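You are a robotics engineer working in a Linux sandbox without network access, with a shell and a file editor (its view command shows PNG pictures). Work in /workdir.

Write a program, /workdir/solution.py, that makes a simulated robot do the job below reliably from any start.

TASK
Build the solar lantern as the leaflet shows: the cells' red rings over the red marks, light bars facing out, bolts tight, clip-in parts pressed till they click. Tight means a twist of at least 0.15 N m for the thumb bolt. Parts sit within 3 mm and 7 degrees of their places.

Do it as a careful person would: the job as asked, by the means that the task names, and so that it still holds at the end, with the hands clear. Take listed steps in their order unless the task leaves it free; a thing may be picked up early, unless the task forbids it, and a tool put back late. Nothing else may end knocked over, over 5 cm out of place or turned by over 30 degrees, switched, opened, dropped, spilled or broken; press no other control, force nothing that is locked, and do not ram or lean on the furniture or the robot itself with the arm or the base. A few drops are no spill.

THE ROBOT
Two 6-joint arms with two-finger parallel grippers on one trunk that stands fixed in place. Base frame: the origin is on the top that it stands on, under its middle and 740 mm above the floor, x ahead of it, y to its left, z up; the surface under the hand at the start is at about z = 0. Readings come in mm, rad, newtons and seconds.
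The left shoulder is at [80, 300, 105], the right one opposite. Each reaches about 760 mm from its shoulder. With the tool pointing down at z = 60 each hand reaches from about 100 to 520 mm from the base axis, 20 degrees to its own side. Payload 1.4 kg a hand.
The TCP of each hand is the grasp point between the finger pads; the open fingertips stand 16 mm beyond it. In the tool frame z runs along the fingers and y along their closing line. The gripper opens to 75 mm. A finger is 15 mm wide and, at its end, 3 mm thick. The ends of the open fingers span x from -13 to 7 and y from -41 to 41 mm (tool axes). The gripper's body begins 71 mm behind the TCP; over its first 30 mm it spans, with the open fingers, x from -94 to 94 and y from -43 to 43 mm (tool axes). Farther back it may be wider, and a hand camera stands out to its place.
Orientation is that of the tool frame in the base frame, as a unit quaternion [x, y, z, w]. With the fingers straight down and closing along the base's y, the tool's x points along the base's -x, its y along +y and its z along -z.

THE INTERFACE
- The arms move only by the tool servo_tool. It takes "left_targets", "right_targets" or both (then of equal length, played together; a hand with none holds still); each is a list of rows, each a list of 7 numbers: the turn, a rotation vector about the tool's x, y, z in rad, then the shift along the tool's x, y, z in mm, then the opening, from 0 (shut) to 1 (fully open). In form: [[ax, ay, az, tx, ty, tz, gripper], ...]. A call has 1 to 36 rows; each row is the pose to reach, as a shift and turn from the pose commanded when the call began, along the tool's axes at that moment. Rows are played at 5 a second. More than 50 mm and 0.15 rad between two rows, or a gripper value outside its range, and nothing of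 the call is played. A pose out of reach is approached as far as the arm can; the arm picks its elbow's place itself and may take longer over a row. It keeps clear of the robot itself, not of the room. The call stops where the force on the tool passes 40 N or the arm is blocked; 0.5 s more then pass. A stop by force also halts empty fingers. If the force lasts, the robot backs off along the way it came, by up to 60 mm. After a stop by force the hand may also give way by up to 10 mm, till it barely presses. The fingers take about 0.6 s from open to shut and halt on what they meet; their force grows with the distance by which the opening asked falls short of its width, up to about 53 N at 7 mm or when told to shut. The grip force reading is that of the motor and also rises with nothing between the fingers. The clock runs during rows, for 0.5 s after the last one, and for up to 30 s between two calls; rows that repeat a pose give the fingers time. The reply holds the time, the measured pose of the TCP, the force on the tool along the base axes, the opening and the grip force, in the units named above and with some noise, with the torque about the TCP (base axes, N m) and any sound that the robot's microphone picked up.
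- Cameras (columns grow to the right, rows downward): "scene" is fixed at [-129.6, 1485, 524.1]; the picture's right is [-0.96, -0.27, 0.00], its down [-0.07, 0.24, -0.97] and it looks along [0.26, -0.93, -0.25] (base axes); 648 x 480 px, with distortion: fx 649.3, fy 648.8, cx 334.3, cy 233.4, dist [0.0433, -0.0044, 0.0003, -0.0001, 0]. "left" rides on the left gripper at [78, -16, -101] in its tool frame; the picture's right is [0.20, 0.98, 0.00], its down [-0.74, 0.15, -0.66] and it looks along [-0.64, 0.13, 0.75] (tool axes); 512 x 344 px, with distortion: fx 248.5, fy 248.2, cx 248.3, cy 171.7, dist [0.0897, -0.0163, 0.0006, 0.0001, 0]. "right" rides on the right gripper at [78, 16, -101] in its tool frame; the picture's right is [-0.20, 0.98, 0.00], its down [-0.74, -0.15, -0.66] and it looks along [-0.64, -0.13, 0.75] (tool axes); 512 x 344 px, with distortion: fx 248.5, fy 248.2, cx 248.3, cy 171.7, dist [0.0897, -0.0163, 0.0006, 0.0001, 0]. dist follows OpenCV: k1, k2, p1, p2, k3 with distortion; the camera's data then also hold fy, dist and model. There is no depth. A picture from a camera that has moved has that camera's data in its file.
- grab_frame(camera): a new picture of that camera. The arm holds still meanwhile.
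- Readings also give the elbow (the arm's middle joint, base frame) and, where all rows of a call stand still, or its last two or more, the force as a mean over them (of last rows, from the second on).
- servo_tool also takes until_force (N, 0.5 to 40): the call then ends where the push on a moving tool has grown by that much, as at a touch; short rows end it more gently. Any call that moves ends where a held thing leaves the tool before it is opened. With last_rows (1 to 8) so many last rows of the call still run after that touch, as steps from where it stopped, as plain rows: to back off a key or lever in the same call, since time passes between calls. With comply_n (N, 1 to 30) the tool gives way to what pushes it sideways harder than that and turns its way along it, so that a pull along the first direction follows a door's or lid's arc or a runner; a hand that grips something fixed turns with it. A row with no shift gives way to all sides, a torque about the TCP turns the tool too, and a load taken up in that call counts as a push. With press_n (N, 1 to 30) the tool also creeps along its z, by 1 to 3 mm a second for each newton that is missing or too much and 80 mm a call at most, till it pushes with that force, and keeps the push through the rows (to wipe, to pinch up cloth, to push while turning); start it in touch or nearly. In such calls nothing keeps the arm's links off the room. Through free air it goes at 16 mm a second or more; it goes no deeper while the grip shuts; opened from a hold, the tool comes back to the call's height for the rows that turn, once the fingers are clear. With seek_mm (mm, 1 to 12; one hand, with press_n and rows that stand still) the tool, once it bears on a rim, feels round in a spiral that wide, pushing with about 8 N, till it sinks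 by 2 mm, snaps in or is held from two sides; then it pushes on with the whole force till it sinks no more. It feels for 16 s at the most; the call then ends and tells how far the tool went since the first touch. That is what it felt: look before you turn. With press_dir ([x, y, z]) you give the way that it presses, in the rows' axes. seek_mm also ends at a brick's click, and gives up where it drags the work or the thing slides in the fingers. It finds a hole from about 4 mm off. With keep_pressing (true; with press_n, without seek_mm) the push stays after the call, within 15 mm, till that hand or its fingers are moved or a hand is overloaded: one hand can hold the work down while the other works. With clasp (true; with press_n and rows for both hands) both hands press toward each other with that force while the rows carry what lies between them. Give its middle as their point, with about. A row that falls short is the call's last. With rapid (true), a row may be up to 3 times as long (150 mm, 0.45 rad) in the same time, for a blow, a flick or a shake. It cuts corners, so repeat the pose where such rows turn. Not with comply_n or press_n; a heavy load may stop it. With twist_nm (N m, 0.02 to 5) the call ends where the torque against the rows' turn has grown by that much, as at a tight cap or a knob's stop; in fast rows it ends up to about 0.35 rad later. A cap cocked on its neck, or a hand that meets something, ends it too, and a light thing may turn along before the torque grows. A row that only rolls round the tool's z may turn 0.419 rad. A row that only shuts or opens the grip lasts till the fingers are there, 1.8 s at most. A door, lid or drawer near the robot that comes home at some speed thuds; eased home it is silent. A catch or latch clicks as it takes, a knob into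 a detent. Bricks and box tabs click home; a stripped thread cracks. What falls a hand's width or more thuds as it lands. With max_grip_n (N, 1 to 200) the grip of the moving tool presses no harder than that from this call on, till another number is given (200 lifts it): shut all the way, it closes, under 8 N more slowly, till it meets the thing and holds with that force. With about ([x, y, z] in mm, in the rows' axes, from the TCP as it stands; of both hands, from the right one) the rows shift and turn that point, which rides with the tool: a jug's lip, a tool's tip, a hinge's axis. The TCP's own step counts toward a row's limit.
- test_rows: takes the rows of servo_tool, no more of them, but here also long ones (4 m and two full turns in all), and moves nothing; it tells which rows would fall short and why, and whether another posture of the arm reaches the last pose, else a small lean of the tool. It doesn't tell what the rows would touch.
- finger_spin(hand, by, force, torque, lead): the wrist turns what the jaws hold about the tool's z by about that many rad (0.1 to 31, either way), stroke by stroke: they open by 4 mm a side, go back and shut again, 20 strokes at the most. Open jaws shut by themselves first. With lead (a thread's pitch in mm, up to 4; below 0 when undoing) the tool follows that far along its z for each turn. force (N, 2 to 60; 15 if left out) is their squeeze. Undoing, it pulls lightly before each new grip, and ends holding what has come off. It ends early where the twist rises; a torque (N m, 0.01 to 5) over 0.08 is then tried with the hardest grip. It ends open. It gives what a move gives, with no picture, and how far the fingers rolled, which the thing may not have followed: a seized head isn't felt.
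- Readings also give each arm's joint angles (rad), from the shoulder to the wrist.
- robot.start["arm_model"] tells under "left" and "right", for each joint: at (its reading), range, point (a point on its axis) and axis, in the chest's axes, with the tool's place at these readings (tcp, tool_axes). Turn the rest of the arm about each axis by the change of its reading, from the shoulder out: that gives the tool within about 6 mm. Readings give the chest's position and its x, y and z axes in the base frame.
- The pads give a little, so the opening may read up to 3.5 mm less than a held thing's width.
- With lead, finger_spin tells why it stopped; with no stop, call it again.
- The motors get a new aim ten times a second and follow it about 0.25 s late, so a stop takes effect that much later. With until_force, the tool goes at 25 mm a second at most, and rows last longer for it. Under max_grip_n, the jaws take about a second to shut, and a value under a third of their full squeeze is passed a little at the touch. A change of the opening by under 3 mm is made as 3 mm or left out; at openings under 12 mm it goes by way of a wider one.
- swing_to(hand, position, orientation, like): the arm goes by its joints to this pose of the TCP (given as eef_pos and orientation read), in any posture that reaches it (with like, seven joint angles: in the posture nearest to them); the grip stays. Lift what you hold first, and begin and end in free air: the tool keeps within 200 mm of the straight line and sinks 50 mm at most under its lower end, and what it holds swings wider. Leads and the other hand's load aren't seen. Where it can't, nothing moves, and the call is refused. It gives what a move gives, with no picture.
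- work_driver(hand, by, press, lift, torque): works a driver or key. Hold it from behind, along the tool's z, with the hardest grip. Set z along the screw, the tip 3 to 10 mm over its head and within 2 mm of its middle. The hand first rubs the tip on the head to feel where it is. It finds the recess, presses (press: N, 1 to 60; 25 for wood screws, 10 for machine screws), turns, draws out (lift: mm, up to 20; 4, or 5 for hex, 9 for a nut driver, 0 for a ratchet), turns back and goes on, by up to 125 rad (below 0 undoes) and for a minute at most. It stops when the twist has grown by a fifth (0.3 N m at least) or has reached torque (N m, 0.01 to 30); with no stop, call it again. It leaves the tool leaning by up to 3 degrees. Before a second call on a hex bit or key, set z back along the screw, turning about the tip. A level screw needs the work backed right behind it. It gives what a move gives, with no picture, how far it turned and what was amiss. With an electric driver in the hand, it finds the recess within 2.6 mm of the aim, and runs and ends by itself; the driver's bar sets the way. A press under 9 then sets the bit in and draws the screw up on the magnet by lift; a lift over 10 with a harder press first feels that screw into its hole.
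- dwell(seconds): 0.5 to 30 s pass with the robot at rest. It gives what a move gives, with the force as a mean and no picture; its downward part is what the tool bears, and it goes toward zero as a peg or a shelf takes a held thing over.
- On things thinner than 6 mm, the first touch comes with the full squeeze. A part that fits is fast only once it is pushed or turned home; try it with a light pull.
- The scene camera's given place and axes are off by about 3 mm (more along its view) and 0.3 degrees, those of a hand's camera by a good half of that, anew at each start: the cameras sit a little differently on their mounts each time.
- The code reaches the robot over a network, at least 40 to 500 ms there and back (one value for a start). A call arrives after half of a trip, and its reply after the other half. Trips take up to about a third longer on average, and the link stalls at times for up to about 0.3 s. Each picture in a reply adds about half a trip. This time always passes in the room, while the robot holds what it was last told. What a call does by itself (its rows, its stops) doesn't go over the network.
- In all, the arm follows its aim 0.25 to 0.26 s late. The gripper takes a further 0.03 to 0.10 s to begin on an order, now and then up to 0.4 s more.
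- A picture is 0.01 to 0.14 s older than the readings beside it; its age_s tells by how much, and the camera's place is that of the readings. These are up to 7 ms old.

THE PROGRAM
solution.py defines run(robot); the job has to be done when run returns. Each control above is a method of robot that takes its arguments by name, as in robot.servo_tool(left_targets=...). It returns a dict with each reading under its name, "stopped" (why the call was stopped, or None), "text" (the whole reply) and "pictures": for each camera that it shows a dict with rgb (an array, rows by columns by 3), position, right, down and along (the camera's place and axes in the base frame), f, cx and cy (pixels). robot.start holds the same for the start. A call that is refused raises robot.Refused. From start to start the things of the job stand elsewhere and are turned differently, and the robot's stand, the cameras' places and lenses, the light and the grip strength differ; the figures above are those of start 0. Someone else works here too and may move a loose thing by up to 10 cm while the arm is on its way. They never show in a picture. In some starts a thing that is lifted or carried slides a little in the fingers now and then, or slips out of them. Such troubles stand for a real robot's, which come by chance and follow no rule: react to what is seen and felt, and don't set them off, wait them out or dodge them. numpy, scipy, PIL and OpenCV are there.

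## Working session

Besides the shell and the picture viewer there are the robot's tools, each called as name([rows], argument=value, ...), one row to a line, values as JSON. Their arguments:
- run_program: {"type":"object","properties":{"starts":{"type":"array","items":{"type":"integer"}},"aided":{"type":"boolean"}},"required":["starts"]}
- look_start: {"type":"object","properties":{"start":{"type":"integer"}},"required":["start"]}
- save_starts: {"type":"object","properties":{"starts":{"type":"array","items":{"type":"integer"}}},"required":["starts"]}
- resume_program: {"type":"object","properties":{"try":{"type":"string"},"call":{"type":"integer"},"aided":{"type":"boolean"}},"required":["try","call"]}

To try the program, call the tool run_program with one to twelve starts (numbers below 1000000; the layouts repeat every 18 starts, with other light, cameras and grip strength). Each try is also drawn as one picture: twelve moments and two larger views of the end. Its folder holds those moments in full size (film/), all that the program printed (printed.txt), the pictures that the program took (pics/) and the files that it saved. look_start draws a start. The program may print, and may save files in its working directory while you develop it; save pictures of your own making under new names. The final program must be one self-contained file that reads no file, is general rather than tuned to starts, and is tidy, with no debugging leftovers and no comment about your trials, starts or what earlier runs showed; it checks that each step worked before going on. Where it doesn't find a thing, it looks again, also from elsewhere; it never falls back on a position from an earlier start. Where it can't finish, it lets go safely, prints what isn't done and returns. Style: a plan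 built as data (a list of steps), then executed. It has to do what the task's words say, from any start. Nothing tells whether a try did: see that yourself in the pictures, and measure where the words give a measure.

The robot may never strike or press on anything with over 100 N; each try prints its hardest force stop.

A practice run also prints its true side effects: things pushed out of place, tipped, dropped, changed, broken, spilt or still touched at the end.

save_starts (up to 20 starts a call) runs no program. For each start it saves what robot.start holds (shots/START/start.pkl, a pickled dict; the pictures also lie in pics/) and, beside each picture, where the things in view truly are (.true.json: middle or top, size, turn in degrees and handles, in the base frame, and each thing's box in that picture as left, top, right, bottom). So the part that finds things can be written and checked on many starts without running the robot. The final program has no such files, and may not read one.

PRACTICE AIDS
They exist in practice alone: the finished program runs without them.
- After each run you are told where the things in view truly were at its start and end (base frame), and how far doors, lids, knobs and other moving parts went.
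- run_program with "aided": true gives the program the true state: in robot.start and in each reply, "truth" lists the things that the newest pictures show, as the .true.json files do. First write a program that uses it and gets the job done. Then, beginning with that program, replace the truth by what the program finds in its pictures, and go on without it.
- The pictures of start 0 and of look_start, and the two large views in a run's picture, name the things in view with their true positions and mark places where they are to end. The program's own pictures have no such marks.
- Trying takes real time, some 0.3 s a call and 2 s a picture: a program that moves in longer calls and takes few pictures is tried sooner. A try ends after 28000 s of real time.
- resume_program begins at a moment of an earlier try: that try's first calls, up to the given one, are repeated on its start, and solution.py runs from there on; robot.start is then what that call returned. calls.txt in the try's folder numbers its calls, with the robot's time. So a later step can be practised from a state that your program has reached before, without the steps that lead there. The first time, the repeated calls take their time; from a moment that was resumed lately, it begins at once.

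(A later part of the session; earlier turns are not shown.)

```bash
cd /workdir; cat src/57_* src/60_* src/65_*
```

```text
# ---------------------------------------------------------------- what else stands on the bench

CELL = 8.0
GRID_LOW, GRID_SIZE = np.array([-60.0, -700.0, 0.0]), (108, 205, 42)
LEAFLET_SLOPE = 2.6


class Clutter:
    """Space is taken to be filled over every spot that no picture shows as bare bench or as part of the kit."""

    def __init__(self):
        self.notes = []
        self.distances = self.bare = None

    def note(self, view, things):
        picture, camera = view.picture, view.camera()
        kit = picture.hidden.astype(np.uint8)
        for ball in view.other_arm:
            ahead = apply(inv(camera), ball[:3])
            if ahead[2] > 0.4 * norm(ahead):
                size = 1.1 * ball[3] * picture.focal[0] * norm(ahead) / ahead[2] ** 2
                cv2.circle(kit, tuple(picture.project(ahead).astype(int).tolist()), int(size), 1, -1)
        kit = kit > 0
        for thing in things:
            if thing.known:
                kit |= picture.silhouette(thing.shape, inv(camera) @ thing.pose(), 5)
        bench = cv2.erode(picture.painted('table').astype(np.uint8), np.ones((3, 3)))
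        _, patches, stats, _ = cv2.connectedComponentsWithStats(cv2.morphologyEx(bench, cv2.MORPH_OPEN, np.ones((5, 5))))
        bench = (patches > 0) & (stats[patches, cv2.CC_STAT_AREA] > 900)
        near_bench = cv2.dilate(bench.astype(np.uint8), np.ones((7, 7))) > 0
        paper = picture.rgb.min(2) > 165
        classes = np.select([bench, kit | near_bench, paper], [1, 0, 3], 2).astype(np.uint8)
        self.notes.append((view.arm, view.joints, classes))
        self.distances = None

    def excuse(self, thing):
        """What the pictures show at the place of a thing that has now been found is no clutter."""
        for arm, joints, classes in self.notes:
            seen = inv(arm.pose_at(joints) @ arm.camera.local) @ thing.pose()
            classes[arm.lens.silhouette(thing.shape, seen, 5) & (classes > 1)] = 0
        self.distances = None

    def sights(self, points):
        """For each point, how often it was seen against nothing known, the bench, some thing and paper."""
        counts = np.zeros((len(points), 4))
        for arm, joints, classes in self.notes:
            ahead = apply(inv(arm.pose_at(joints) @ arm.camera.local), points)
            rows = np.flatnonzero((ahead[:, 2] > 0.55 * norm(ahead)) & (norm(ahead) < 800))
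            pixels = arm.lens.project(ahead[rows])
            counts[rows, arm.lens.at(classes, pixels) * arm.lens.shows(pixels)] += 1
        return counts

    def rebuild(self):
        cells = GRID_LOW + CELL * np.moveaxis(np.indices(GRID_SIZE), 0, -1)
        _, bench, other, paper = self.sights(cells[:, :, 0].reshape(-1, 3)).T.reshape(4, *GRID_SIZE[:2])
        taken = ((bench == 0) & (other + paper > 0)).astype(np.uint8)
        taken = cv2.morphologyEx(taken, cv2.MORPH_OPEN, np.ones((2, 2)), anchor=(0, 0)) & taken
        white = cv2.blur(paper * taken, (21, 15)) > 0.25 * cv2.blur((paper + other) * taken, (21, 15))
        white &= cv2.erode(cv2.dilate(cv2.erode(taken, np.ones((15, 15))), np.ones((27, 27))), np.ones((3, 3))) > 0
        rows = np.arange(GRID_SIZE[0])[:, None]
        behind = CELL * (rows - np.maximum.accumulate(np.where(taken, -1, rows), 0))
        heights = np.where(white, LEAFLET_SLOPE * behind, 70) * taken
        filled = cells[..., 2] < heights[..., None]
        filled[filled] = self.sights(cells[filled])[:, 1] == 0
        self.distances = distance_transform_edt(~filled, CELL).astype(np.float32) - CELL / 2
        self.bare, self.heights = bench > 0, (filled * cells[..., 2]).max(2)

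    def distance(self, points):
        if self.distances is None:
            self.rebuild()
        return map_coordinates(self.distances, ((points - GRID_LOW) / CELL).T, order=1, mode='nearest')

    def is_bare(self, points):
        """Whether the bench has been seen under each point."""
        self.distance(points[:1])
        return map_coordinates(self.bare * 1.0, ((points - GRID_LOW)[:, :2] / CELL).T, order=0) > 0
# ---------------------------------------------------------------- room to move

FAR = 20.0
TRUNK = np.array([(0, 0, z, 58) for z in range(0, 500, 40)], float)
STAND_BALLS = sum(link < 1 for link, *_ in LINK_BALLS)
UPPER_BALLS = sum(link < 2 for link, *_ in LINK_BALLS)


def ball_gaps(some, others):
    """The least gap between two sets of balls."""
    a, b = some[..., :3], others[..., :3]
    squares = (a ** 2).sum(-1)[..., None] + (b ** 2).sum(-1)[..., None, :] - 2 * a @ np.swapaxes(b, -1, -2)
    return (np.sqrt(np.maximum(squares, 0)) - some[..., 3:] - others[..., None, :, 3]).min((-1, -2))


def skin_balls(shape, place):
    return np.c_[apply(place, shape.skin), np.zeros(len(shape.skin))]


class Room:
    """The bench, the clutter and a list of (shape, pose); it tells how far an arm is from them, up to FAR."""

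    def __init__(self, clutter, scene):
        self.clutter, self.scene = clutter, scene
        self.hazards = []

    def gaps(self, balls, floor=True):
        points, radii = balls[..., :3].reshape(-1, 3), balls[..., 3].ravel()
        gaps = np.minimum(points[:, 2] - radii if floor else FAR + 0 * radii, FAR)
        if self.clutter:
            gaps = np.minimum(gaps, self.clutter.distance(points) - radii)
        low, high = (points - radii[:, None]).min(0) - FAR, (points + radii[:, None]).max(0) + FAR
        for shape, place in self.scene + self.hazards:
            middle = apply(place, shape.middle)
            if (middle + shape.reach < low).any() or (middle - shape.reach > high).any():
                continue
            local = apply(inv(place), points)
            over = np.maximum(np.maximum(shape.low - local, local - shape.high), 0)
            rows = np.flatnonzero(np.einsum('pk,pk->p', over, over) < np.maximum(gaps + radii, 1e-3) ** 2)
            if len(rows):
                gaps[rows] = np.minimum(gaps[rows], shape.distance(local[rows]) - radii[rows])
        return gaps.reshape(balls.shape[:-1]).min(-1)

    def arm_gaps(self, arm, joints, opening, load=None):
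        """For rows of joint readings; the load is a set of balls in the tool's frame."""
        hand = hand_balls(arm.sign, opening)
        if load is not None:
            hand = np.concatenate([hand, np.broadcast_to(load, hand.shape[:-2] + load.shape)], -2)
        links, hand = arm.link_balls(joints), carried(arm.pose_at(joints), hand)
        moving = np.concatenate([links[:, UPPER_BALLS - 2:], hand], 1)
        own = np.minimum(ball_gaps(hand[:, ::-3], links[:, :UPPER_BALLS]), ball_gaps(moving[:, ::-3], TRUNK))
        return np.minimum(self.gaps(moving), own - 10)


def arms_apart(arm, joints, opening, load=None):
    """How far an arm would be from the other one, as that stands now."""
    def coarse(each, balls, extra):
        fingers = len(LINK_BALLS) + 2 * len(FINGER_BALLS)
        rows = np.r_[:len(LINK_BALLS), len(LINK_BALLS):fingers:5, fingers:balls.shape[-2]]
        return balls[..., rows, :] if extra is None else np.concatenate([balls[..., rows, :], extra], -2)

    other = arm.other
    own = coarse(arm, arm.balls(joints, opening), None if load is None else carried(arm.pose_at(joints), load[::4]))
    held = skin_balls(other.held.shape, other.held.pose())[::4] if other.held else None
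    return ball_gaps(own, coarse(other, other.balls(other.joints, other.width), held))


SWEEP = np.array([450, 500, 380, 300, 240, 130])  # about how far the hand's parts go for a rad of each joint


def posture(arm, swivel, radius, height, lean, roll):
    return arm.joints_for(arm.base @ rot_z(swivel) @ shift(radius, 0, height) @ rot_y(-lean) @ rot_z(roll) @ DOWN)


def waypoints(arm, start, end):
    """Postures by way of which an arm may get round things: its two ends raised, and high ones between."""
    points = []
    for joints in (start, end):
        tool = arm.pose_at(joints)
        points += [joints - (0, 0.1 * k, 0.04 * k, 0, 0, 0) for k in (1, 2, 4)]
        points += [arm.joints_for(shift(z=rise) @ tool) for rise in (30, 70)]
        points += [arm.joints_for(tool @ shift(z=-back)) for back in (30, 70)]
        for radius, height, lean in ((230, 170, 10), (260, 240, 30), (330, 320, 50)):
            high = posture(arm, arm.sign * joints[0] / DEG, radius, height, lean, 0)
            points += [np.r_[joints[0], high[1:5], other[5]] for other in (start, end)]
    points += [(start + end) / 2 - (0, 0.15 * k, 0.05 * k, 0, 0, 0) for k in (1, 2, 3)]
    return [joints for joints in points if joint_room(joints) > 0]


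def find_route(room, arm, end, opening, load=None):
    """Corners in joint space from where an arm is to the end, clear of all; None if there are none."""
    def gaps(rows):
        return np.minimum(room.arm_gaps(arm, rows, opening, load), arms_apart(arm, rows, opening, load) - 25)

    nodes = np.array([arm.joints, end] + waypoints(arm, arm.joints, end))
    at_nodes = gaps(nodes)
    if arms_apart(arm, nodes[1:2], opening, load)[0] < min(30, arms_apart(arm, nodes[:1], opening, load)[0] - 1):
        return None
    lengths = norm((nodes[:, None] - nodes) * SWEEP)
    for margin in (16.0, 9.0, 4.0):
        costs = lengths + 60
        blocked = np.r_[False, False, at_nodes[2:] < np.minimum(margin, at_nodes[:2].min() + 0.1 * lengths[2:, :2].min(1))]
        costs[blocked] = costs[:, blocked] = np.inf
        clear = set()
        for _ in range(70):
            before = dijkstra(costs, indices=0, return_predecessors=True)[1]
            if before[1] < 0:
                break
            chain = [1]
            while chain[0]:
                chain.insert(0, before[chain[0]])
            for a, b in zip(chain, chain[1:]):
                if (a, b) in clear:
                    continue
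                rows = np.linspace(nodes[a], nodes[b], 3 + int(lengths[a, b] / 18))
                allowed = at_nodes[:2] - 2 + 0.1 * norm((rows[:, None] - nodes[:2]) * SWEEP)
                if (gaps(rows) < np.minimum(allowed.min(1), margin)).any():
                    costs[a, b] = costs[b, a] = np.inf
                    break
                clear.add((a, b))
            else:
                return list(nodes[chain])
    return None


@functools.cache
def some_postures(sign):
    """A fixed cloud of joint readings with the hand looking down or outward."""
    swivel, radius, height, lean, side, roll = np.random.default_rng(0).uniform(
        (-110, 110, 50, -15, -35, -112), (110, 560, 400, 85, 35, 112), (90000, 6)).T
    tools = spin(2, swivel * DEG) @ spin(1, -lean * DEG) @ spin(0, side * DEG) @ spin(2, roll * DEG) @ DOWN
    tools[:, :3, 3] = np.c_[radius * np.cos(swivel * DEG), radius * np.sin(swivel * DEG), height]
    joints = solve_joints(sign, tools)
    return joints[joint_room(joints) > 0.03]


def viewpoints(room, arm, points, span=190, pitch=40, unlike=()):
    """Joint readings from which an arm's camera sees some points well, the best first.

    It should look down on them by about pitch degrees, and from another side than the cameras that are unlike."""
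    joints = some_postures(arm.sign)
    middle = points.mean(0)
    joints = joints[np.abs(wrap(arm.sign * joints[:, 0] / DEG - yaw_of(pose(np.outer(middle - arm.base[:3, 3], EX))))) < 70]
    cameras = arm.pose_at(joints) @ arm.camera.local
    ahead = (middle - cameras[:, None, :3, 3]) @ cameras[:, :3, :3]
    rows = np.flatnonzero((ahead[:, 0, 2] > 0.75 * norm(ahead[:, 0])) & (norm(ahead[:, 0]) < 2.4 * span))
    joints, eyes = joints[rows], cameras[rows, :3, 3]
    ahead = (points - eyes[:, None]) @ cameras[rows, :3, :3]
    x, y = np.moveaxis(ahead[..., :2] / np.maximum(ahead[..., 2:], 1), -1, 0)
    shown = (np.abs(x) < 0.88) & (np.abs(y) < 0.6) & (np.abs(x) > 0.55 * (y + 0.24))
    toward = unit(eyes - middle)
    costs = (6 * (1 - shown.mean(1)) + 3 * np.abs(np.log(norm(eyes - middle) / span))
             + ((np.arcsin(toward[:, 2]) / DEG - pitch) / 22) ** 2 + norm((joints - arm.joints) * SWEEP) / 900)
    for eye in unlike:
        costs += 3 * (toward @ unit(eye - middle)) ** 4
    rows = np.argsort(costs)[:400]
    for batch in np.array_split(rows, 4) if len(rows) > 4 else ():
        batch = batch[(room.arm_gaps(arm, joints[batch], arm.opening) > 17)
                      & (arms_apart(arm, joints[batch], arm.opening) > 60)][:40]
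        others = arm.other.balls(arm.other.joints, arm.other.width)
        for k in batch:
            rays, ranges = unit(points - eyes[k]), norm(points - eyes[k])
            along = np.clip(rays @ (others[:, :3] - eyes[k]).T, 0, ranges[:, None])
            hidden = (norm(eyes[k] + along[..., None] * rays[:, None] - others[:, :3]) < others[:, 3]).any(1)
            hidden |= trace(room.scene, eyes[k], rays)[0] < ranges - 12
            costs[k] += 6 * (hidden & shown[k]).mean()
        yield from joints[batch[np.argsort(costs[batch])][:4]]
# ---------------------------------------------------------------- where and how a part is gripped

Pinch = namedtuple('Pinch', 'at axis width cost', defaults=(0.0,))
PINCHES = {
    'foot': [Pinch((x, 0, 7), EY, 56, abs(x) / 20) for x in (-30, 0, 30)],
    'cell': [Pinch((0, 0, 3.5), EX, 65), Pinch((0, 0, 0), EY, 18.4, 2)],
    'board': [Pinch((0, 0, 6), EX, 13), Pinch((0, 0, 6), EY, 13, 0.5)],
    'deck': [Pinch((x, 0, 11), EY, 56, abs(x) / 12) for x in (-25, 0, 25)],
    'stopper': [Pinch((0, 0, 10), EY, 20), Pinch((0, 0, 10), EX, 12)],
    'knob': [Pinch((0, 0, 9), EY, 15.4)],
    'core': [Pinch((0, 0, z), EY, 29.4) for z in (20, 29)],
    'bar': [Pinch((0, 0, z), axis, width, (47 - z) / 25) for z in (30, 39, 47) for axis, width in ((EX, 12), (EY, 3))],
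    'globe': [Pinch((0, 0, z), EY, 49.2) for z in (42, 60)],
    'disc': [Pinch((0, 0, 13), EY, 49)],
    'pillar': [Pinch((0, 0, z), EY, 14) for z in (45, 60, 75)],
    'roof': [Pinch((x, 0, 8), EY, 56, abs(x) / 12) for x in (-25, 0, 25)],
    'bolt': [Pinch((0, 0, 134), EY, 21.3)] + [Pinch((0, 0, z), EY, 4.9, 1.5) for z in (60, 85, 110)],
    'panel': [Pinch((0, 0, 2), EY, 44), Pinch((0, 0, 2), EX, 66, 1)],
    'handle': [Pinch((0, 0, 35), EZ, 9.5), Pinch((0, 0, 35), EY, 12.2)]
              + [Pinch((x, 0, 18), EX, 11.4, 2) for x in (-41.5, 41.5)],
}
PAD = np.array([(x, 0, z) for z in np.arange(-12.5, TIP, 1.5) for x in np.arange(-19, 7, 1.5)
                if x > np.interp(-z, -FINGER[:, 0], FINGER[:, 1])])
Grasps = namedtuple('Grasps', 'tool at width back cost')
Option = namedtuple('Option', 'cost tool opening extra')
Move = namedtuple('Move', 'cost arm hold width back pick place')


def twins_of(kind):
    """The turns that leave a part as it is."""
    return spin(2, np.arange(0, 360, 360 / (LOOKS[kind].turns or 24)) * DEG)


@functools.cache
def grasps_of(kind):
    """Tool poses in a part's frame. Each has the place and width of its grip, and how far to back off to be clear."""
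    shape, found = SHAPES[kind], []
    hands = {pinch.width: hand_balls(1, pinch.width + 4) for pinch in PINCHES[kind]}
    for pinch, angle, reach in itertools.product(PINCHES[kind], range(0, 360, 6), (1.5, 3, 5, 9, 15)):
        across = EZ if pinch.axis[2] == 0 else EY
        along = -turn(pinch.axis * angle * DEG) @ across
        for way in (1, -1) if LOOKS[kind].turns % 2 else (1,):
            tool = pose(np.c_[np.cross(way * pinch.axis, along), way * pinch.axis, along], pinch.at - along * (TIP - reach))
            balls = carried(tool, hands[pinch.width])
            if (shape.distance(balls[:, :3]) - balls[:, 3] < np.where(balls[:, 3] > 15, 2, 0.5)).any():
                continue
            sides = [shape.distance(apply(tool, PAD + side * EY * (pinch.width / 2 - 0.7))) < 0 for side in (-1, 1)]
            touched = PAD[sides[0] & sides[1]]
            if len(touched) < 6:
                continue
            local = apply(inv(tool), shape.skin)
            between = local[(np.abs(local[:, 1]) < pinch.width / 2 + 8) & (np.abs(local[:, 0] + 5) < 22), 2]
            back = TIP + 14 - max(np.r_[between, TIP - reach].min(), -35)
            cost = pinch.cost + 9 / np.sqrt(touched.var(0).sum()) + 1.5 / min(reach, 7) + 0.5 * (1 + along[2])
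            found.append((tool, pinch.at, pinch.width, back, cost))
    return Grasps(*map(np.array, zip(*found)))


def reach_costs(arm, *stages):
    """The cost of an arm's passing through tool poses; infinite where it cannot."""
    room = np.min([joint_room(arm.joints_for(tools)) for tools in np.broadcast_arrays(*stages)], 0)
    return np.where(room > 0.005, 0.03 / (np.abs(room) + 0.012), np.inf)


def gap_costs(gaps, least):
    return np.where(gaps > least, 2.5 / (np.maximum(gaps - least, 0) + 1), np.inf)


def raised(tools, heights):
    out = tools + np.zeros(np.shape(heights) + (1, 1))
    out[..., 2, 3] += heights
    return out


def backed(tools, lengths):
    out = tools.copy()
    out[..., :3, 3] -= tools[..., :3, 2] * np.asarray(lengths)[..., None]
    return out


class Pick:
    """The ways of taking a part from where it lies. Extra is the skew of the fingers against its faces."""

    def __init__(self, room, kind, place, lift):
        self.room, self.lift = Room(room.clutter, room.scene + [(SHAPES[kind], place)]), lift
        self.without = room
        self.twins = place @ twins_of(kind)
        self.extras = np.array([0, 8, -8, 16, -16] if LOOKS[kind].turns else [0])

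    def survey(self, arm, grasps):
        """Tool poses and their costs without regard to collisions, by grasp, twin and extra."""
        pivots = np.array([shift(*apply(inv(tool), at)) for tool, at in zip(grasps.tool, grasps.at)])[:, None]
        skewed = grasps.tool[:, None] @ pivots @ spin(0, self.extras * DEG) @ np.linalg.inv(pivots)
        tools = self.twins[:, None] @ skewed[:, None]
        costs = np.full(tools.shape[:3], np.inf)
        rows = (tools[..., 2, 2] < 0.2) & (tools[..., 2, 3] > 3)
        backs = np.broadcast_to(grasps.back[:, None, None], rows.shape)[rows]
        costs[rows] = reach_costs(arm, tools[rows], backed(tools[rows], backs), raised(tools[rows], self.lift))
        return tools, costs + np.abs(self.extras) / 3 + (1 + tools[..., 2, 2])

    def check(self, arm, tools, widths, backs, _):
        """The costs of collisions and the openings to use."""
        costs, openings = np.full(len(tools), np.inf), widths.copy()
        for slack, price in ((18, 0), (11, 0.5), (6, 2)):
            rows = np.flatnonzero(costs > price + 0.8)
            wide = np.minimum(widths[rows] + slack, FULL_OPENING)
            trial = price + gap_costs(self.room.arm_gaps(arm, arm.joints_for(tools[rows]), wide), 0.8) if len(rows) else 0
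            better = trial < costs[rows]
            costs[rows], openings[rows] = np.minimum(trial, costs[rows]), np.where(better, wide, openings[rows])
        for share in (0.5, 1):
            for room, stage, wide in ((self.room, backed(tools, share * backs), openings),
                                      (self.without, raised(tools, share * self.lift), widths)):
                rows = np.flatnonzero(np.isfinite(costs))
                if len(rows):
                    costs[rows] += 0.4 * gap_costs(room.arm_gaps(arm, arm.joints_for(stage[rows]), wide[rows]), 0.8)
        return costs, openings


class Place:
    """The ways of lowering a part to one of some goals. Extra is the height over the goal at which it is let go."""

    def __init__(self, room, kind, goals, hover, drop):
        self.room, self.hover, self.kind = room, hover, kind
        self.twins = (np.array(goals)[:, None] @ twins_of(kind)).reshape(-1, 4, 4)
        self.extras = np.unique(np.linspace(0, drop, 4))

    def survey(self, arm, grasps):
        seated = self.twins @ grasps.tool[:, None]
        tools = raised(seated[:, :, None], self.extras)
        costs = np.full(tools.shape[:3], np.inf)
        rows = (seated[..., 2, 2] < 0.2) & (seated[..., 2, 3] > -self.extras[-1])
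        backs = np.broadcast_to(grasps.back[:, None], rows.shape)[rows]
        lowest = tools[rows][:, len(self.extras) // 2]
        costs[rows] = reach_costs(arm, raised(seated[rows], self.hover), lowest, backed(lowest, backs))[:, None]
        return tools, costs + 2 * self.extras / max(self.extras[-1], 1) + 2 * (1 + tools[..., 2, 2])

    def check(self, arm, tools, widths, backs, extras):
        costs, openings = np.full(len(tools), np.inf), widths.copy()
        widest = np.maximum(widths, 22 * (self.kind == 'bolt'))
        for slack, price in ((12, 0), (6, 0.5), (3.5, 1.5)):
            rows = np.flatnonzero(costs > price + 0.8)
            wide = np.minimum(widest[rows] + slack, FULL_OPENING)
            trial = price + gap_costs(self.room.arm_gaps(arm, arm.joints_for(tools[rows]), wide), 0.5) if len(rows) else 0
            better = trial < costs[rows]
            costs[rows], openings[rows] = np.minimum(trial, costs[rows]), np.where(better, wide, openings[rows])
        for share in (0.5, 1):
            for stage, wide in ((backed(tools, share * backs), openings), (raised(tools, share * (self.hover - extras)), widths)):
                rows = np.flatnonzero(np.isfinite(costs))
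                if len(rows):
                    joints = np.nan_to_num(arm.joints_for(stage[rows]))
                    costs[rows] += 0.4 * gap_costs(self.room.arm_gaps(arm, joints, wide[rows]), 0.5)
        return costs, openings


def best_options(end, arm, grasps, rows, tools, costs, most=12):
    """For each of some grasps, its best way at one end of a move."""
    flat = costs[rows].reshape(len(rows), -1)
    chosen = [(k, column) for k, line in enumerate(flat)
              for column in spread_over(np.argsort(line)[:np.isfinite(line).sum()], most)]
    which, columns = np.array(chosen).T
    tools = tools[rows].reshape(len(rows), -1, 4, 4)[which, columns]
    extras = end.extras[columns % len(end.extras)]
    more, openings = end.check(arm, tools, grasps.width[rows][which], grasps.back[rows][which], extras)
    options = [Option(*values) for values in zip(flat[which, columns] + more, tools, openings, extras)]
    return [min((option for option, owner in zip(options, which) if owner == k), key=lambda option: option.cost)
            for k in range(len(rows))]


def spread_over(values, most):
    return values[np.unique(np.linspace(0, len(values) - 1, most).astype(int))]


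def some_grasps(kind, most=800):
    grasps = grasps_of(kind)
    rows = np.random.default_rng(0).permutation(len(grasps.cost))[:most]
    return Grasps(*[column[rows] for column in grasps])


def end_costs(end, arm, grasps):
    """The cost of each grasp at one end of a move."""
    tools, costs = end.survey(arm, grasps)
    totals = costs.min((1, 2))
    rows = np.flatnonzero(np.isfinite(totals))
    if len(rows):
        totals[rows] = [option.cost for option in best_options(end, arm, grasps, rows, tools, costs, 4)]
    return totals


def spot_costs(arm, kind, grasps, costs, spots, seat, scene, hover, drop=0):
    """For each spot, the least cost of a grasp on a part that sits in a scene there. The grasps have their own costs."""
    twins = twins_of(kind)[::1 if LOOKS[kind].turns else 3]
    local = raised(seat @ twins @ grasps.tool[:, None], drop)
    which, twin = np.nonzero(np.isfinite(costs)[:, None] & (local[..., 2, 2] < 0.2))
    if not len(which):
        return np.full(len(spots), np.inf)
    local = local[which, twin]
    gaps = Room(None, scene).gaps(carried(local, hand_balls(arm.sign, grasps.width[which] + 5)))
    costs = costs[which] + gap_costs(gaps, 0.5) + 2 * (1 + local[:, 2, 2])
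    rows = np.argsort(costs)[:np.isfinite(costs).sum()]
    rows = np.r_[rows[:25], spread_over(rows[25:], 75)] if len(rows) > 100 else rows
    tools = spots[:, None] @ local[rows]
    reach = reach_costs(arm, tools, raised(tools, hover - drop), backed(tools, grasps.back[which[rows]]))
    return (costs[rows] + reach).min(1, initial=np.inf)


def plan_move(arms, grasps, pick, place, limit=np.inf):
    """The cheapest way for an arm to take a part and to put it down; either end may be None."""
    best = None
    for arm in arms:
        surveys = [end and end.survey(arm, grasps) for end in (pick, place)]
        bounds = grasps.cost + sum(survey[1].min((1, 2)) + 0.5 for survey in surveys if survey)
        order = np.argsort(bounds)
        for first in range(0, len(order), 16):
            rows = order[first:first + 16]
            rows = rows[bounds[rows] < limit - 0.3]
            if not len(rows):
                break
            totals, ends = grasps.cost[rows], []
            for end, survey in zip((pick, place), surveys):
                options = np.full(len(rows), None)
                open_rows = np.flatnonzero(totals < limit)
                if end and len(open_rows):
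                    for k, option in zip(open_rows, best_options(end, arm, grasps, rows[open_rows], *survey)):
                        options[k] = option
                        totals[k] += option.cost
                ends.append(options)
            k = np.argmin(totals)
            if totals[k] < limit:
                limit, row = totals[k], rows[k]
                best = Move(limit, arm, grasps.tool[row], grasps.width[row], grasps.back[row], ends[0][k], ends[1][k])
    return best


def plan_poke(room, arm, point):
    """The best tool pose for pressing down on a point with the shut fingers: cost, arm, pose and the touching spot."""
    heading, lean, side = np.meshgrid(np.arange(0, 360, 15), np.arange(-60, 61, 10), (0, 12, -12, 24, -24))
    tools = (spin(2, heading * DEG) @ spin(1, lean * DEG) @ spin(0, side * DEG) @ DOWN).reshape(-1, 4, 4)
    tips = np.c_[0.5 - 5.5 * np.tanh(12 * tools[:, 2, 0]), -2.6 * np.tanh(12 * tools[:, 2, 1]), np.full(len(tools), TIP)]
    tools[:, :3, 3] = point - np.einsum('nij,nj->ni', tools[:, :3, :3], tips)
    costs = reach_costs(arm, tools, raised(tools, 14)) + 8 * (1 + tools[:, 2, 2]) + np.abs(side.ravel()) / 12
    rows = np.argsort(costs)[:min(150, np.isfinite(costs).sum())]
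    if not len(rows):
        return np.inf, arm, DOWN, None
    costs = costs[rows] + gap_costs(room.arm_gaps(arm, arm.joints_for(raised(tools[rows], 6)), 0.0), 3)
    best = rows[np.argmin(costs)]
    return costs.min(), arm, tools[best], tips[best]
```

```bash
cd /workdir; cat src/70_* src/75_* src/78_* src/80_*
```

```text
# ---------------------------------------------------------------- looking about and getting about

SURVEY = {  # swivel, radius and roll of each hand for the first look at the bench
    'left': [(45, 230, -50), (15, 290, 0), (30, 290, 50), (15, 230, 50), (-30, 170, -50), (-60, 230, 50), (-45, 290, 100)],
    'right': [(-30, 170, -50), (0, 230, -100), (15, 170, -50), (45, 290, -100), (15, 290, 0), (30, 230, 50), (-15, 170, 100)],
}
LOOSE_KINDS = ('deck', 'foot', 'roof', 'tray', 'pillar rack', 'bar rack', 'handle', 'disc', 'globe', 'core', 'stopper', 'knob')
IN_SEAT = spread_of(0.5, 0.5, 0.4, 0.7, 0.7, 1)
HALF_TURN = rot_z(180)


class Trouble(Exception):
    pass


class Bench:
    """The robot with all that it knows of the bench."""

    def __init__(self, robot):
        self.robot, self.belief, self.clutter = robot, Belief(), Clutter()
        left, right = self.arms = [Arm(robot, self.belief, side) for side in SURVEY]
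        left.other, right.other = right, left
        self.things = [Thing(self.belief, kind) for kind in LOOSE_KINDS]
        for holder in [self.one(kind) for kind in SEATS]:
            for kind, seat in SEATS[holder.kind]:
                self.things.append(Thing(self.belief, kind))
                self.things[-1].put(holder, seat, IN_SEAT)
                self.things[-1].homes = [(holder, seat)]
        for kind, seat in SPARE_SEATS.items():
            self.one(kind).homes = [(self.one('tray'), seat)]
        self.eyes = Eyes(self.belief, self.things)
        self.hazards = []
        self.overviews = []

    def one(self, kind):
        return next(thing for thing in self.things if thing.kind == kind)

    def family(self, thing):
        """A thing and all that it carries."""
        return [thing] + [each for other in self.things if other.parent is thing for each in self.family(other)]

    def lose(self, thing):
        for each in self.family(thing):
            each.known = False
        thing.lose()

    def room(self, *without):
        room = Room(self.clutter, [(thing.shape, thing.pose()) for thing in self.things
                                   if thing.known and thing not in without])
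        room.hazards = self.hazards
        return room

    def load(self, arm):
        return arm.held and np.vstack([skin_balls(thing.shape, inv(arm.hand.pose()) @ thing.pose())
                                       for thing in self.family(arm.held)])

    def rest_posture(self, arm):
        return posture(arm, -25 * arm.sign, 210, 200, 20, 0)

    def go(self, arm, joints, opening):
        """Takes an arm to some joint readings round all that is known. None tells that there is no way."""
        room = self.room(*self.family(arm.held) if arm.held else ())
        route = find_route(room, arm, joints, arm.width if arm.held else max(opening, arm.opening), self.load(arm))
        if route is None:
            return None
        if arm.adrift:
            arm.anchor()
        return arm.follow(arm.joint_line(route), opening) and norm((arm.joints - joints) * SWEEP) < 15

    def park(self, arm):
        rest = self.rest_posture(arm)
        return norm(arm.joints - rest) > 0.1 and self.go(arm, rest, arm.opening) is not None

    def travel(self, arm, joints, opening=None):
        """Like go, but a free hand that is in the way makes room. Tells whether the arm got there."""
        for _ in range(3):
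            arrived = self.go(arm, joints, arm.opening if opening is None else opening)
            if arrived:
                return True
            if (arm.other.held or not self.park(arm.other)) and arrived is None:
                break
        return False

    def snap(self, arm):
        reply = self.robot.grab_frame(camera=arm.side)
        for each in self.arms:
            each.settle()
        return View(arm, reply['pictures'][arm.side])

    def view_of(self, arm, points, **wishes):
        """Takes a free hand's camera to where it sees some points. Gives the picture, or None."""
        for joints in itertools.islice(viewpoints(self.room(), arm, points, **wishes), 4):
            if self.travel(arm, joints, 0):
                return self.snap(arm)
        return None

    def look_over(self):
        """Pictures of the whole bench, before anything is known of it."""
        views = []
        for arm in self.arms:
            arm.anchor()
            arm.follow(arm.joint_line([arm.joints, posture(arm, arm.sign * arm.joints[0] / DEG, 240, 200, 15, 0)]), 0)
        for arm in self.arms:
            for swivel, radius, roll in SURVEY[arm.side]:
                arm.follow(arm.joint_line([arm.joints, posture(arm, swivel, radius, 200, 15, roll)]))
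                views.append(self.snap(arm))
            arm.follow(arm.joint_line([arm.joints, self.rest_posture(arm)]))
        return views

    def survey(self):
        views = self.look_over()
        for kind in LOOSE_KINDS:
            self.find(views, self.one(kind), LOOKS[kind].rests[:1])
        for view in views:
            self.clutter.note(view, self.things)
        for thing in self.things:
            if thing.known:
                self.read_details(views, thing)
        return views

    def find(self, views, thing, rests):
        """Looks in some pictures for a thing, with all that it carries."""
        for holder, seat in thing.homes:
            if holder.known:
                before = self.belief.save()
                thing.put(holder, seat, IN_SEAT)
                thing.known = True
                scores = [self.eyes.observe(view, thing) or 0 for view in self.eyes.best_views(views, thing, 3)]
                if scores and np.mean(scores) > 0.5:
                    return True
                self.belief.restore(before)
        family, own = self.family(thing), thing.shape
        thing.shape = Shape(*[solid.moved(inv(thing.pose()) @ each.pose()) for each in family for solid in each.shape.solids])
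        for each in family:
            each.known = False
        found = self.eyes.find(views, thing, rests)
        thing.shape = own
        for each in family:
            each.known = found
        return found

    def search_views(self, near):
        """Pictures of ever wider rings round a place, then of the whole bench, patch by patch."""
        patches = [(near, radius, span) for radius, span in ((60, 220), (110, 260), (130, 300))] if near is not None else []
        patches += [((x, y), 110, 300) for y in (130, -100, 360, -330, 590) for x in (150, 400)]
        eyes = []
        for middle, radius, span in patches:
            points = np.array([(middle[0] + r * np.cos(a), middle[1] + r * np.sin(a), 12)
                               for r in (radius / 2, radius) for a in np.arange(8) * np.pi / 4])
            free = [arm for arm in self.arms if not arm.held]
            for arm in sorted(free, key=lambda arm: norm(arm.base[:2, 3] - middle[:2])):
                view = self.view_of(arm, points, span=span, pitch=58, unlike=eyes[-2:])
                if view:
                    eyes.append(view.camera()[:3, 3])
                    yield view
                    break

    def locate(self, thing):
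        """Looks for a thing from one place after another, and keeps off the places where it may stand."""
        if thing.last_seen is not None:
            height = max((each.pose()[2, 3] - thing.pose()[2, 3] + each.shape.high[2]) for each in self.family(thing))
            self.hazards = [(Shape(rod('dark', 200 + 2 * thing.shape.reach, 0, height)), shift(*thing.last_seen[:2]))]
        views = []
        for view in self.search_views(thing.last_seen):
            views.append(view)
            found = self.find(views[-3:], thing, thing.looks.rests)
            dbg('search', self, view, [thing], found, thing.middle())
            if found:
                self.read_details(views, thing)
                for each in self.family(thing):
                    self.clutter.excuse(each)
                break
        self.hazards = []
        return thing.known

    def read_details(self, views, thing):
        """Settles which way round a thing lies, and where the foot has its red marks."""
        if thing.kind in ('deck', 'cell', 'bar'):
            turned, lead = self.eyes.prefer(views, thing, [(thing.shape, UPRIGHT), (thing.shape, HALF_TURN)])
            if turned and lead > 0.04:
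                thing.put(thing.parent, thing.local @ HALF_TURN, self.belief.covariance[thing.slots, thing.slots].copy())
            return lead
        if thing.kind == 'foot' and len(self.family(thing)) == 1:
            self.marks = []
            for y in CELL_YS:
                places = [(CELL_X + way * MARK_OFFSET, y) for way in (1, -1)]
                self.marks.append(places[self.eyes.prefer(views, thing, [(foot_shape([xy]), UPRIGHT) for xy in places])[0]])
            thing.shape = foot_shape(self.marks)
# ---------------------------------------------------------------- taking and placing

SQUEEZE = {'globe': 20}
CREEP, SLIDE = spread_of(0.2, 0.05, 0.2, 0.1, 0.3, 0.1), spread_of(4, 0.2, 4, 0.5, 8, 0.5)
IN_GRIP = np.diag(1 / np.array([np.inf, 0.3, np.inf, 1 * DEG, np.inf, 1 * DEG]) ** 2)


def say(*words):
    print(*words, flush=True)


class Hands(Bench):
    def lift_of(self, part):
        """How far a part has to rise to be clear of its holder."""
        sunk = part.parent.shape.high[2] - part.local[2, 3] + part.shape.floor(part.local) if part.parent else 0
        return 22 + max(sunk, 0)

    def pick_of(self, part):
        return Pick(self.room(*self.family(part)), part.kind, part.pose(), self.lift_of(part))

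    def check_on(self, view, part):
        """Makes sure by a picture that a loose part is where it was."""
        root = part.parent or part
        root.loosen(level_doubt(root.pose(), 0.5, 0.05, 0.05, 0.5))
        planned = part.pose()
        scores = [self.see_lying(view, root)] + ([self.eyes.observe(view, part, 0.45)] if part.parent else [])
        dbg('pre', self, view, [root, part], scores, twist_of(inv(planned) @ part.pose()))
        if (scores[-1] or 0) < 0.45:
            self.lose(root if (scores[0] or 1) < 0.35 else part)
            raise Setback(f'the {part.kind} is not where it was')
        planned = part.pose()
        if part.kind != 'foot':
            self.read_details([view], part)
        if norm(twist_of(inv(planned) @ part.pose())[3:]) > 1:
            raise Setback(f'the {part.kind} lies the other way round')

    def take(self, part, move):
        """Grips a part and lifts it."""
        arm, pick = move.arm, move.pick
        grasp = inv(part.pose()) @ pick.tool
        if not self.travel(arm, arm.joints_for(backed(pick.tool, move.back)), pick.opening):
            raise Setback(f'no way to the {part.kind}')
        self.check_on(self.snap(arm), part)
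        tool = part.pose() @ grasp
        arm.slide_to(backed(tool, move.back - 6))
        arm.slide_to(backed(tool, 5), 10)
        if norm(twist_of(inv(backed(tool, 5)) @ arm.hand.pose())[:3]) > 5:
            arm.slide_to(backed(tool, move.back), 10)
            raise Setback(f'something is in the way to the {part.kind}')
        arm.home_on(backed(tool, 5), 1.0, 2)
        arm.slide_to(tool, 3, free=False)
        dbg('at', twist_of(inv(tool) @ arm.hand.pose()))
        lift = self.lift_of(part)
        arm.settle()
        arm.grip(0, SQUEEZE.get(part.kind, 200))
        dbg('width', arm.width, move.width)
        if not -min(4.5, 0.7 * move.width) < arm.width - move.width < 2:
            arm.grip(pick.opening)
            arm.slide_to(backed(tool, move.back), 10)
            self.lose(part)
            raise Setback(f'the fingers missed the {part.kind}')
        part.hang_on(arm.hand)
        arm.held, arm.held_width = part, arm.width
        self.align(part, arm, move.hold, grasp)
        arm.slide_to(raised(arm.hand.pose(), lift), 10)
        view = self.snap(arm)
        dbg('held', self, view, [part], self.see_held(view, part), getattr(part, 'surprise', 0), twist_of(inv(part.local) @ inv(grasp)))

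    def align(self, part, arm, hold, grasp):
        """The fingers centre a part and turn its faces their way."""
        wanted = min((inv(twin @ hold) for twin in twins_of(part.kind)),
                     key=lambda local: norm(turn_of(local[:3, :3].T @ inv(grasp)[:3, :3])))
        to_part = adjoint(inv(part.local))
        part.loosen(to_part @ spread_of(0.8, 4, 0.8, 8, 1.5, 5) @ to_part.T)
        to_tool = adjoint(wanted)
        self.belief.learn(part, arm.hand, wanted, to_tool.T @ IN_GRIP @ to_tool)

    def see_held(self, view, part):
        """Follows a held part, which may have slid between the fingers."""
        to_part = adjoint(inv(part.local))
        part.loosen(to_part @ CREEP @ to_part.T)
        return self.eyes.observe(view, part, 0.38, to_part @ SLIDE @ to_part.T)

    def see_lying(self, view, thing):
        """Follows a thing on the bench, which may have been nudged."""
        return self.eyes.observe(view, thing, 0.42, level_doubt(thing.pose(), 5, 0.05, 0.05, 4))

    def push(self, arm, force, point, rows=6):
        """Winds the arm up to press down with a force at a point in the tool's frame, then lets off."""
        start, place = arm.aim, arm.joints
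        wound = arm.give(place, -force * EZ, point)
        heard = len(arm.sounds)
        arm.play([start + wound * share for share in (*np.linspace(0, 1, rows + 1)[1:], 1, 1)])
        dbg('pushed', apply(arm.hand.pose(), point) - apply(arm.pose_at(place), point), arm.force)
        arm.play([arm.aim + (arm.joints - arm.aim) * share for share in (0.4, 0.7, 0.85)])
        dbg('let off', apply(arm.hand.pose(), point) - apply(arm.pose_at(place), point), arm.force)
        return arm.sounds[heard:]

    def let_go(self, arm, opening, back):
        arm.play([arm.aim + (arm.joints - arm.aim) * 0.7])
        arm.held = None
        arm.grip(opening)
        arm.slide_to(backed(arm.hand.pose(), back), 10)

    def poke(self, point, force):
        """Presses down on a point with the shut fingers' ends. Gives what was heard."""
        cost, arm, tool, tip = min((plan_poke(self.room(), arm, point) for arm in self.arms), key=lambda plan: plan[0])
        dbg('poke', arm.side, cost, np.arccos(-tool[2, 2]) / DEG)
        if cost == np.inf or not self.travel(arm, arm.joints_for(raised(tool, 14)), 0):
            raise Setback('no way to press')
        arm.slide_to(raised(tool, 4), 4)
        arm.home_on(raised(tool, 4), 0.7)
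        arm.slide_to(raised(tool, -3), 2, free=False)
        dbg('touch', apply(arm.hand.pose(), tip) - point)
        heard = self.push(arm, force, tip)
        arm.slide_to(raised(arm.hand.pose(), 16), 8)
        return heard
# ---------------------------------------------------------------- choosing places on the bench

REGRASP = 12.0
LAYS = {'stopper': [UPRIGHT, rot_y(5), rot_y(9)]}  # how a part is let go on the bench, if not as it usually lies


def lying(shape, way):
    """A shape's pose when it is turned in some way and touches the bench."""
    return shift(z=shape.floor(way)) @ way


def settled(shape, place):
    """The pose that a shape comes to when it is let go on the bench with a small tilt."""
    up = place[2, :3]
    face = np.eye(3)[np.argmax(np.abs(up))] * np.sign(up[np.argmax(np.abs(up))])
    out = place @ pose(turn(unit(np.cross(face, up)) * np.arccos(min(1.0, face @ up))))
    out[2, 3] = shape.floor(out)
    return out


def free_spots(room, shape, rest, places, headings, clear=14):
    """Poses on the bare bench at which a shape has room, and a cost for what stands near them."""
    spots = np.array([shift(x, y) @ rot_z(heading) for x, y in places for heading in headings])
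    skin = spread_over(apply(rest, shape.skin), 80)
    skin[:, 2] = 0
    bare = room.clutter.is_bare(carried(spots, np.c_[skin, skin[:, 2]])[..., :3].reshape(-1, 3)).reshape(len(spots), -1)
    gaps = room.gaps(carried(spots, np.c_[skin + 22 * EZ, np.full(len(skin), 8)]), floor=False)
    low = room.gaps(carried(spots, np.c_[skin + 6 * EZ, np.zeros(len(skin))]), floor=False)
    rows = (low > clear) & (gaps > clear - 8) & (bare.mean(1) > 0.3)
    funnel = [(*apply(rest, shape.middle)[:2], z, radius) for z, radius in ((45, 70), (100, 100), (160, 130))]
    crowding = sum(np.maximum(10 - room.gaps(carried(spots[rows], [ball]), floor=False), 0) for ball in funnel)
    return spots[rows], crowding / 25 + (FAR - low[rows]) / 4


def table_grasps(arm, kind, grasps, rest):
    """The grasps' costs with the part lying free on the bench."""
    tools = rest @ twins_of(kind)[::1 if LOOKS[kind].turns else 6] @ grasps.tool[:, None]
    gaps = Room(None, []).gaps(carried(tools, hand_balls(arm.sign, grasps.width[:, None] + 10)))
    return gap_costs(gaps, 0.8).min(1)
# ---------------------------------------------------------------- the plan

# seat: the part's pose in the foot's frame. entry: the height over the seat at which it first meets what takes it.
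# drop: how far over the seat it may be let go. press: the push that sends it home, in N.
Step = namedtuple('Step', 'name kind host seat entry drop press')
PLAN = [
    Step('first cell', 'cell', 'foot', shift(CELL_X, CELL_YS[0], 14.7), 9, 3, 22),
    Step('second cell', 'cell', 'foot', shift(CELL_X, CELL_YS[1], 14.7), 9, 3, 22),
    Step('dimmer board', 'board', 'foot', shift(38, 0, 12.2), 3, 1, 25),
    Step('deck', 'deck', 'foot', shift(0, 0, 15), 31, 0, 25),
    Step('port stopper', 'stopper', 'deck', shift(-38, 0, 29.6), 5.8, 0, 25),
    Step('dimmer knob', 'knob', 'deck', shift(38, 0, 35.6), 10.5, 0, 25),
    Step('lamp core', 'core', 'deck', shift(0, 0, 39.7), 14.3, 0, 25),
    *[Step(f'light bar {k + 1}', 'bar', 'lamp core', rot_z(90 * k) @ shift(0, -11.05, 41.7), 36, 24, 25) for k in range(4)],
    Step('globe', 'globe', 'deck', shift(0, 0, 35.4), 58.3, 0, 12),
    Step('mirror disc', 'disc', 'globe', shift(0, 0, 100.4), 9, 0, 15),
    *[Step(f'pillar {k + 1}', 'pillar', 'deck', shift(x, 0, 35.4), 7.7, 0, 25) for k, x in enumerate(BOLT_XS)],
    Step('roof', 'roof', 'deck', shift(0, 0, 117.5), 6, 0, 25),
    *[Step(f'thumb bolt {k + 1}', 'bolt', 'roof', shift(x, 0, 12), 121.5, 75, 0) for k, x in enumerate(BOLT_XS)],
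    Step('solar panel', 'panel', 'roof', shift(0, 0, 131.9), 1.6, 3, 25),
    Step('handle', 'handle', 'roof', shift(0, 0, 133.5), 7.6, 3, 25),
]
```

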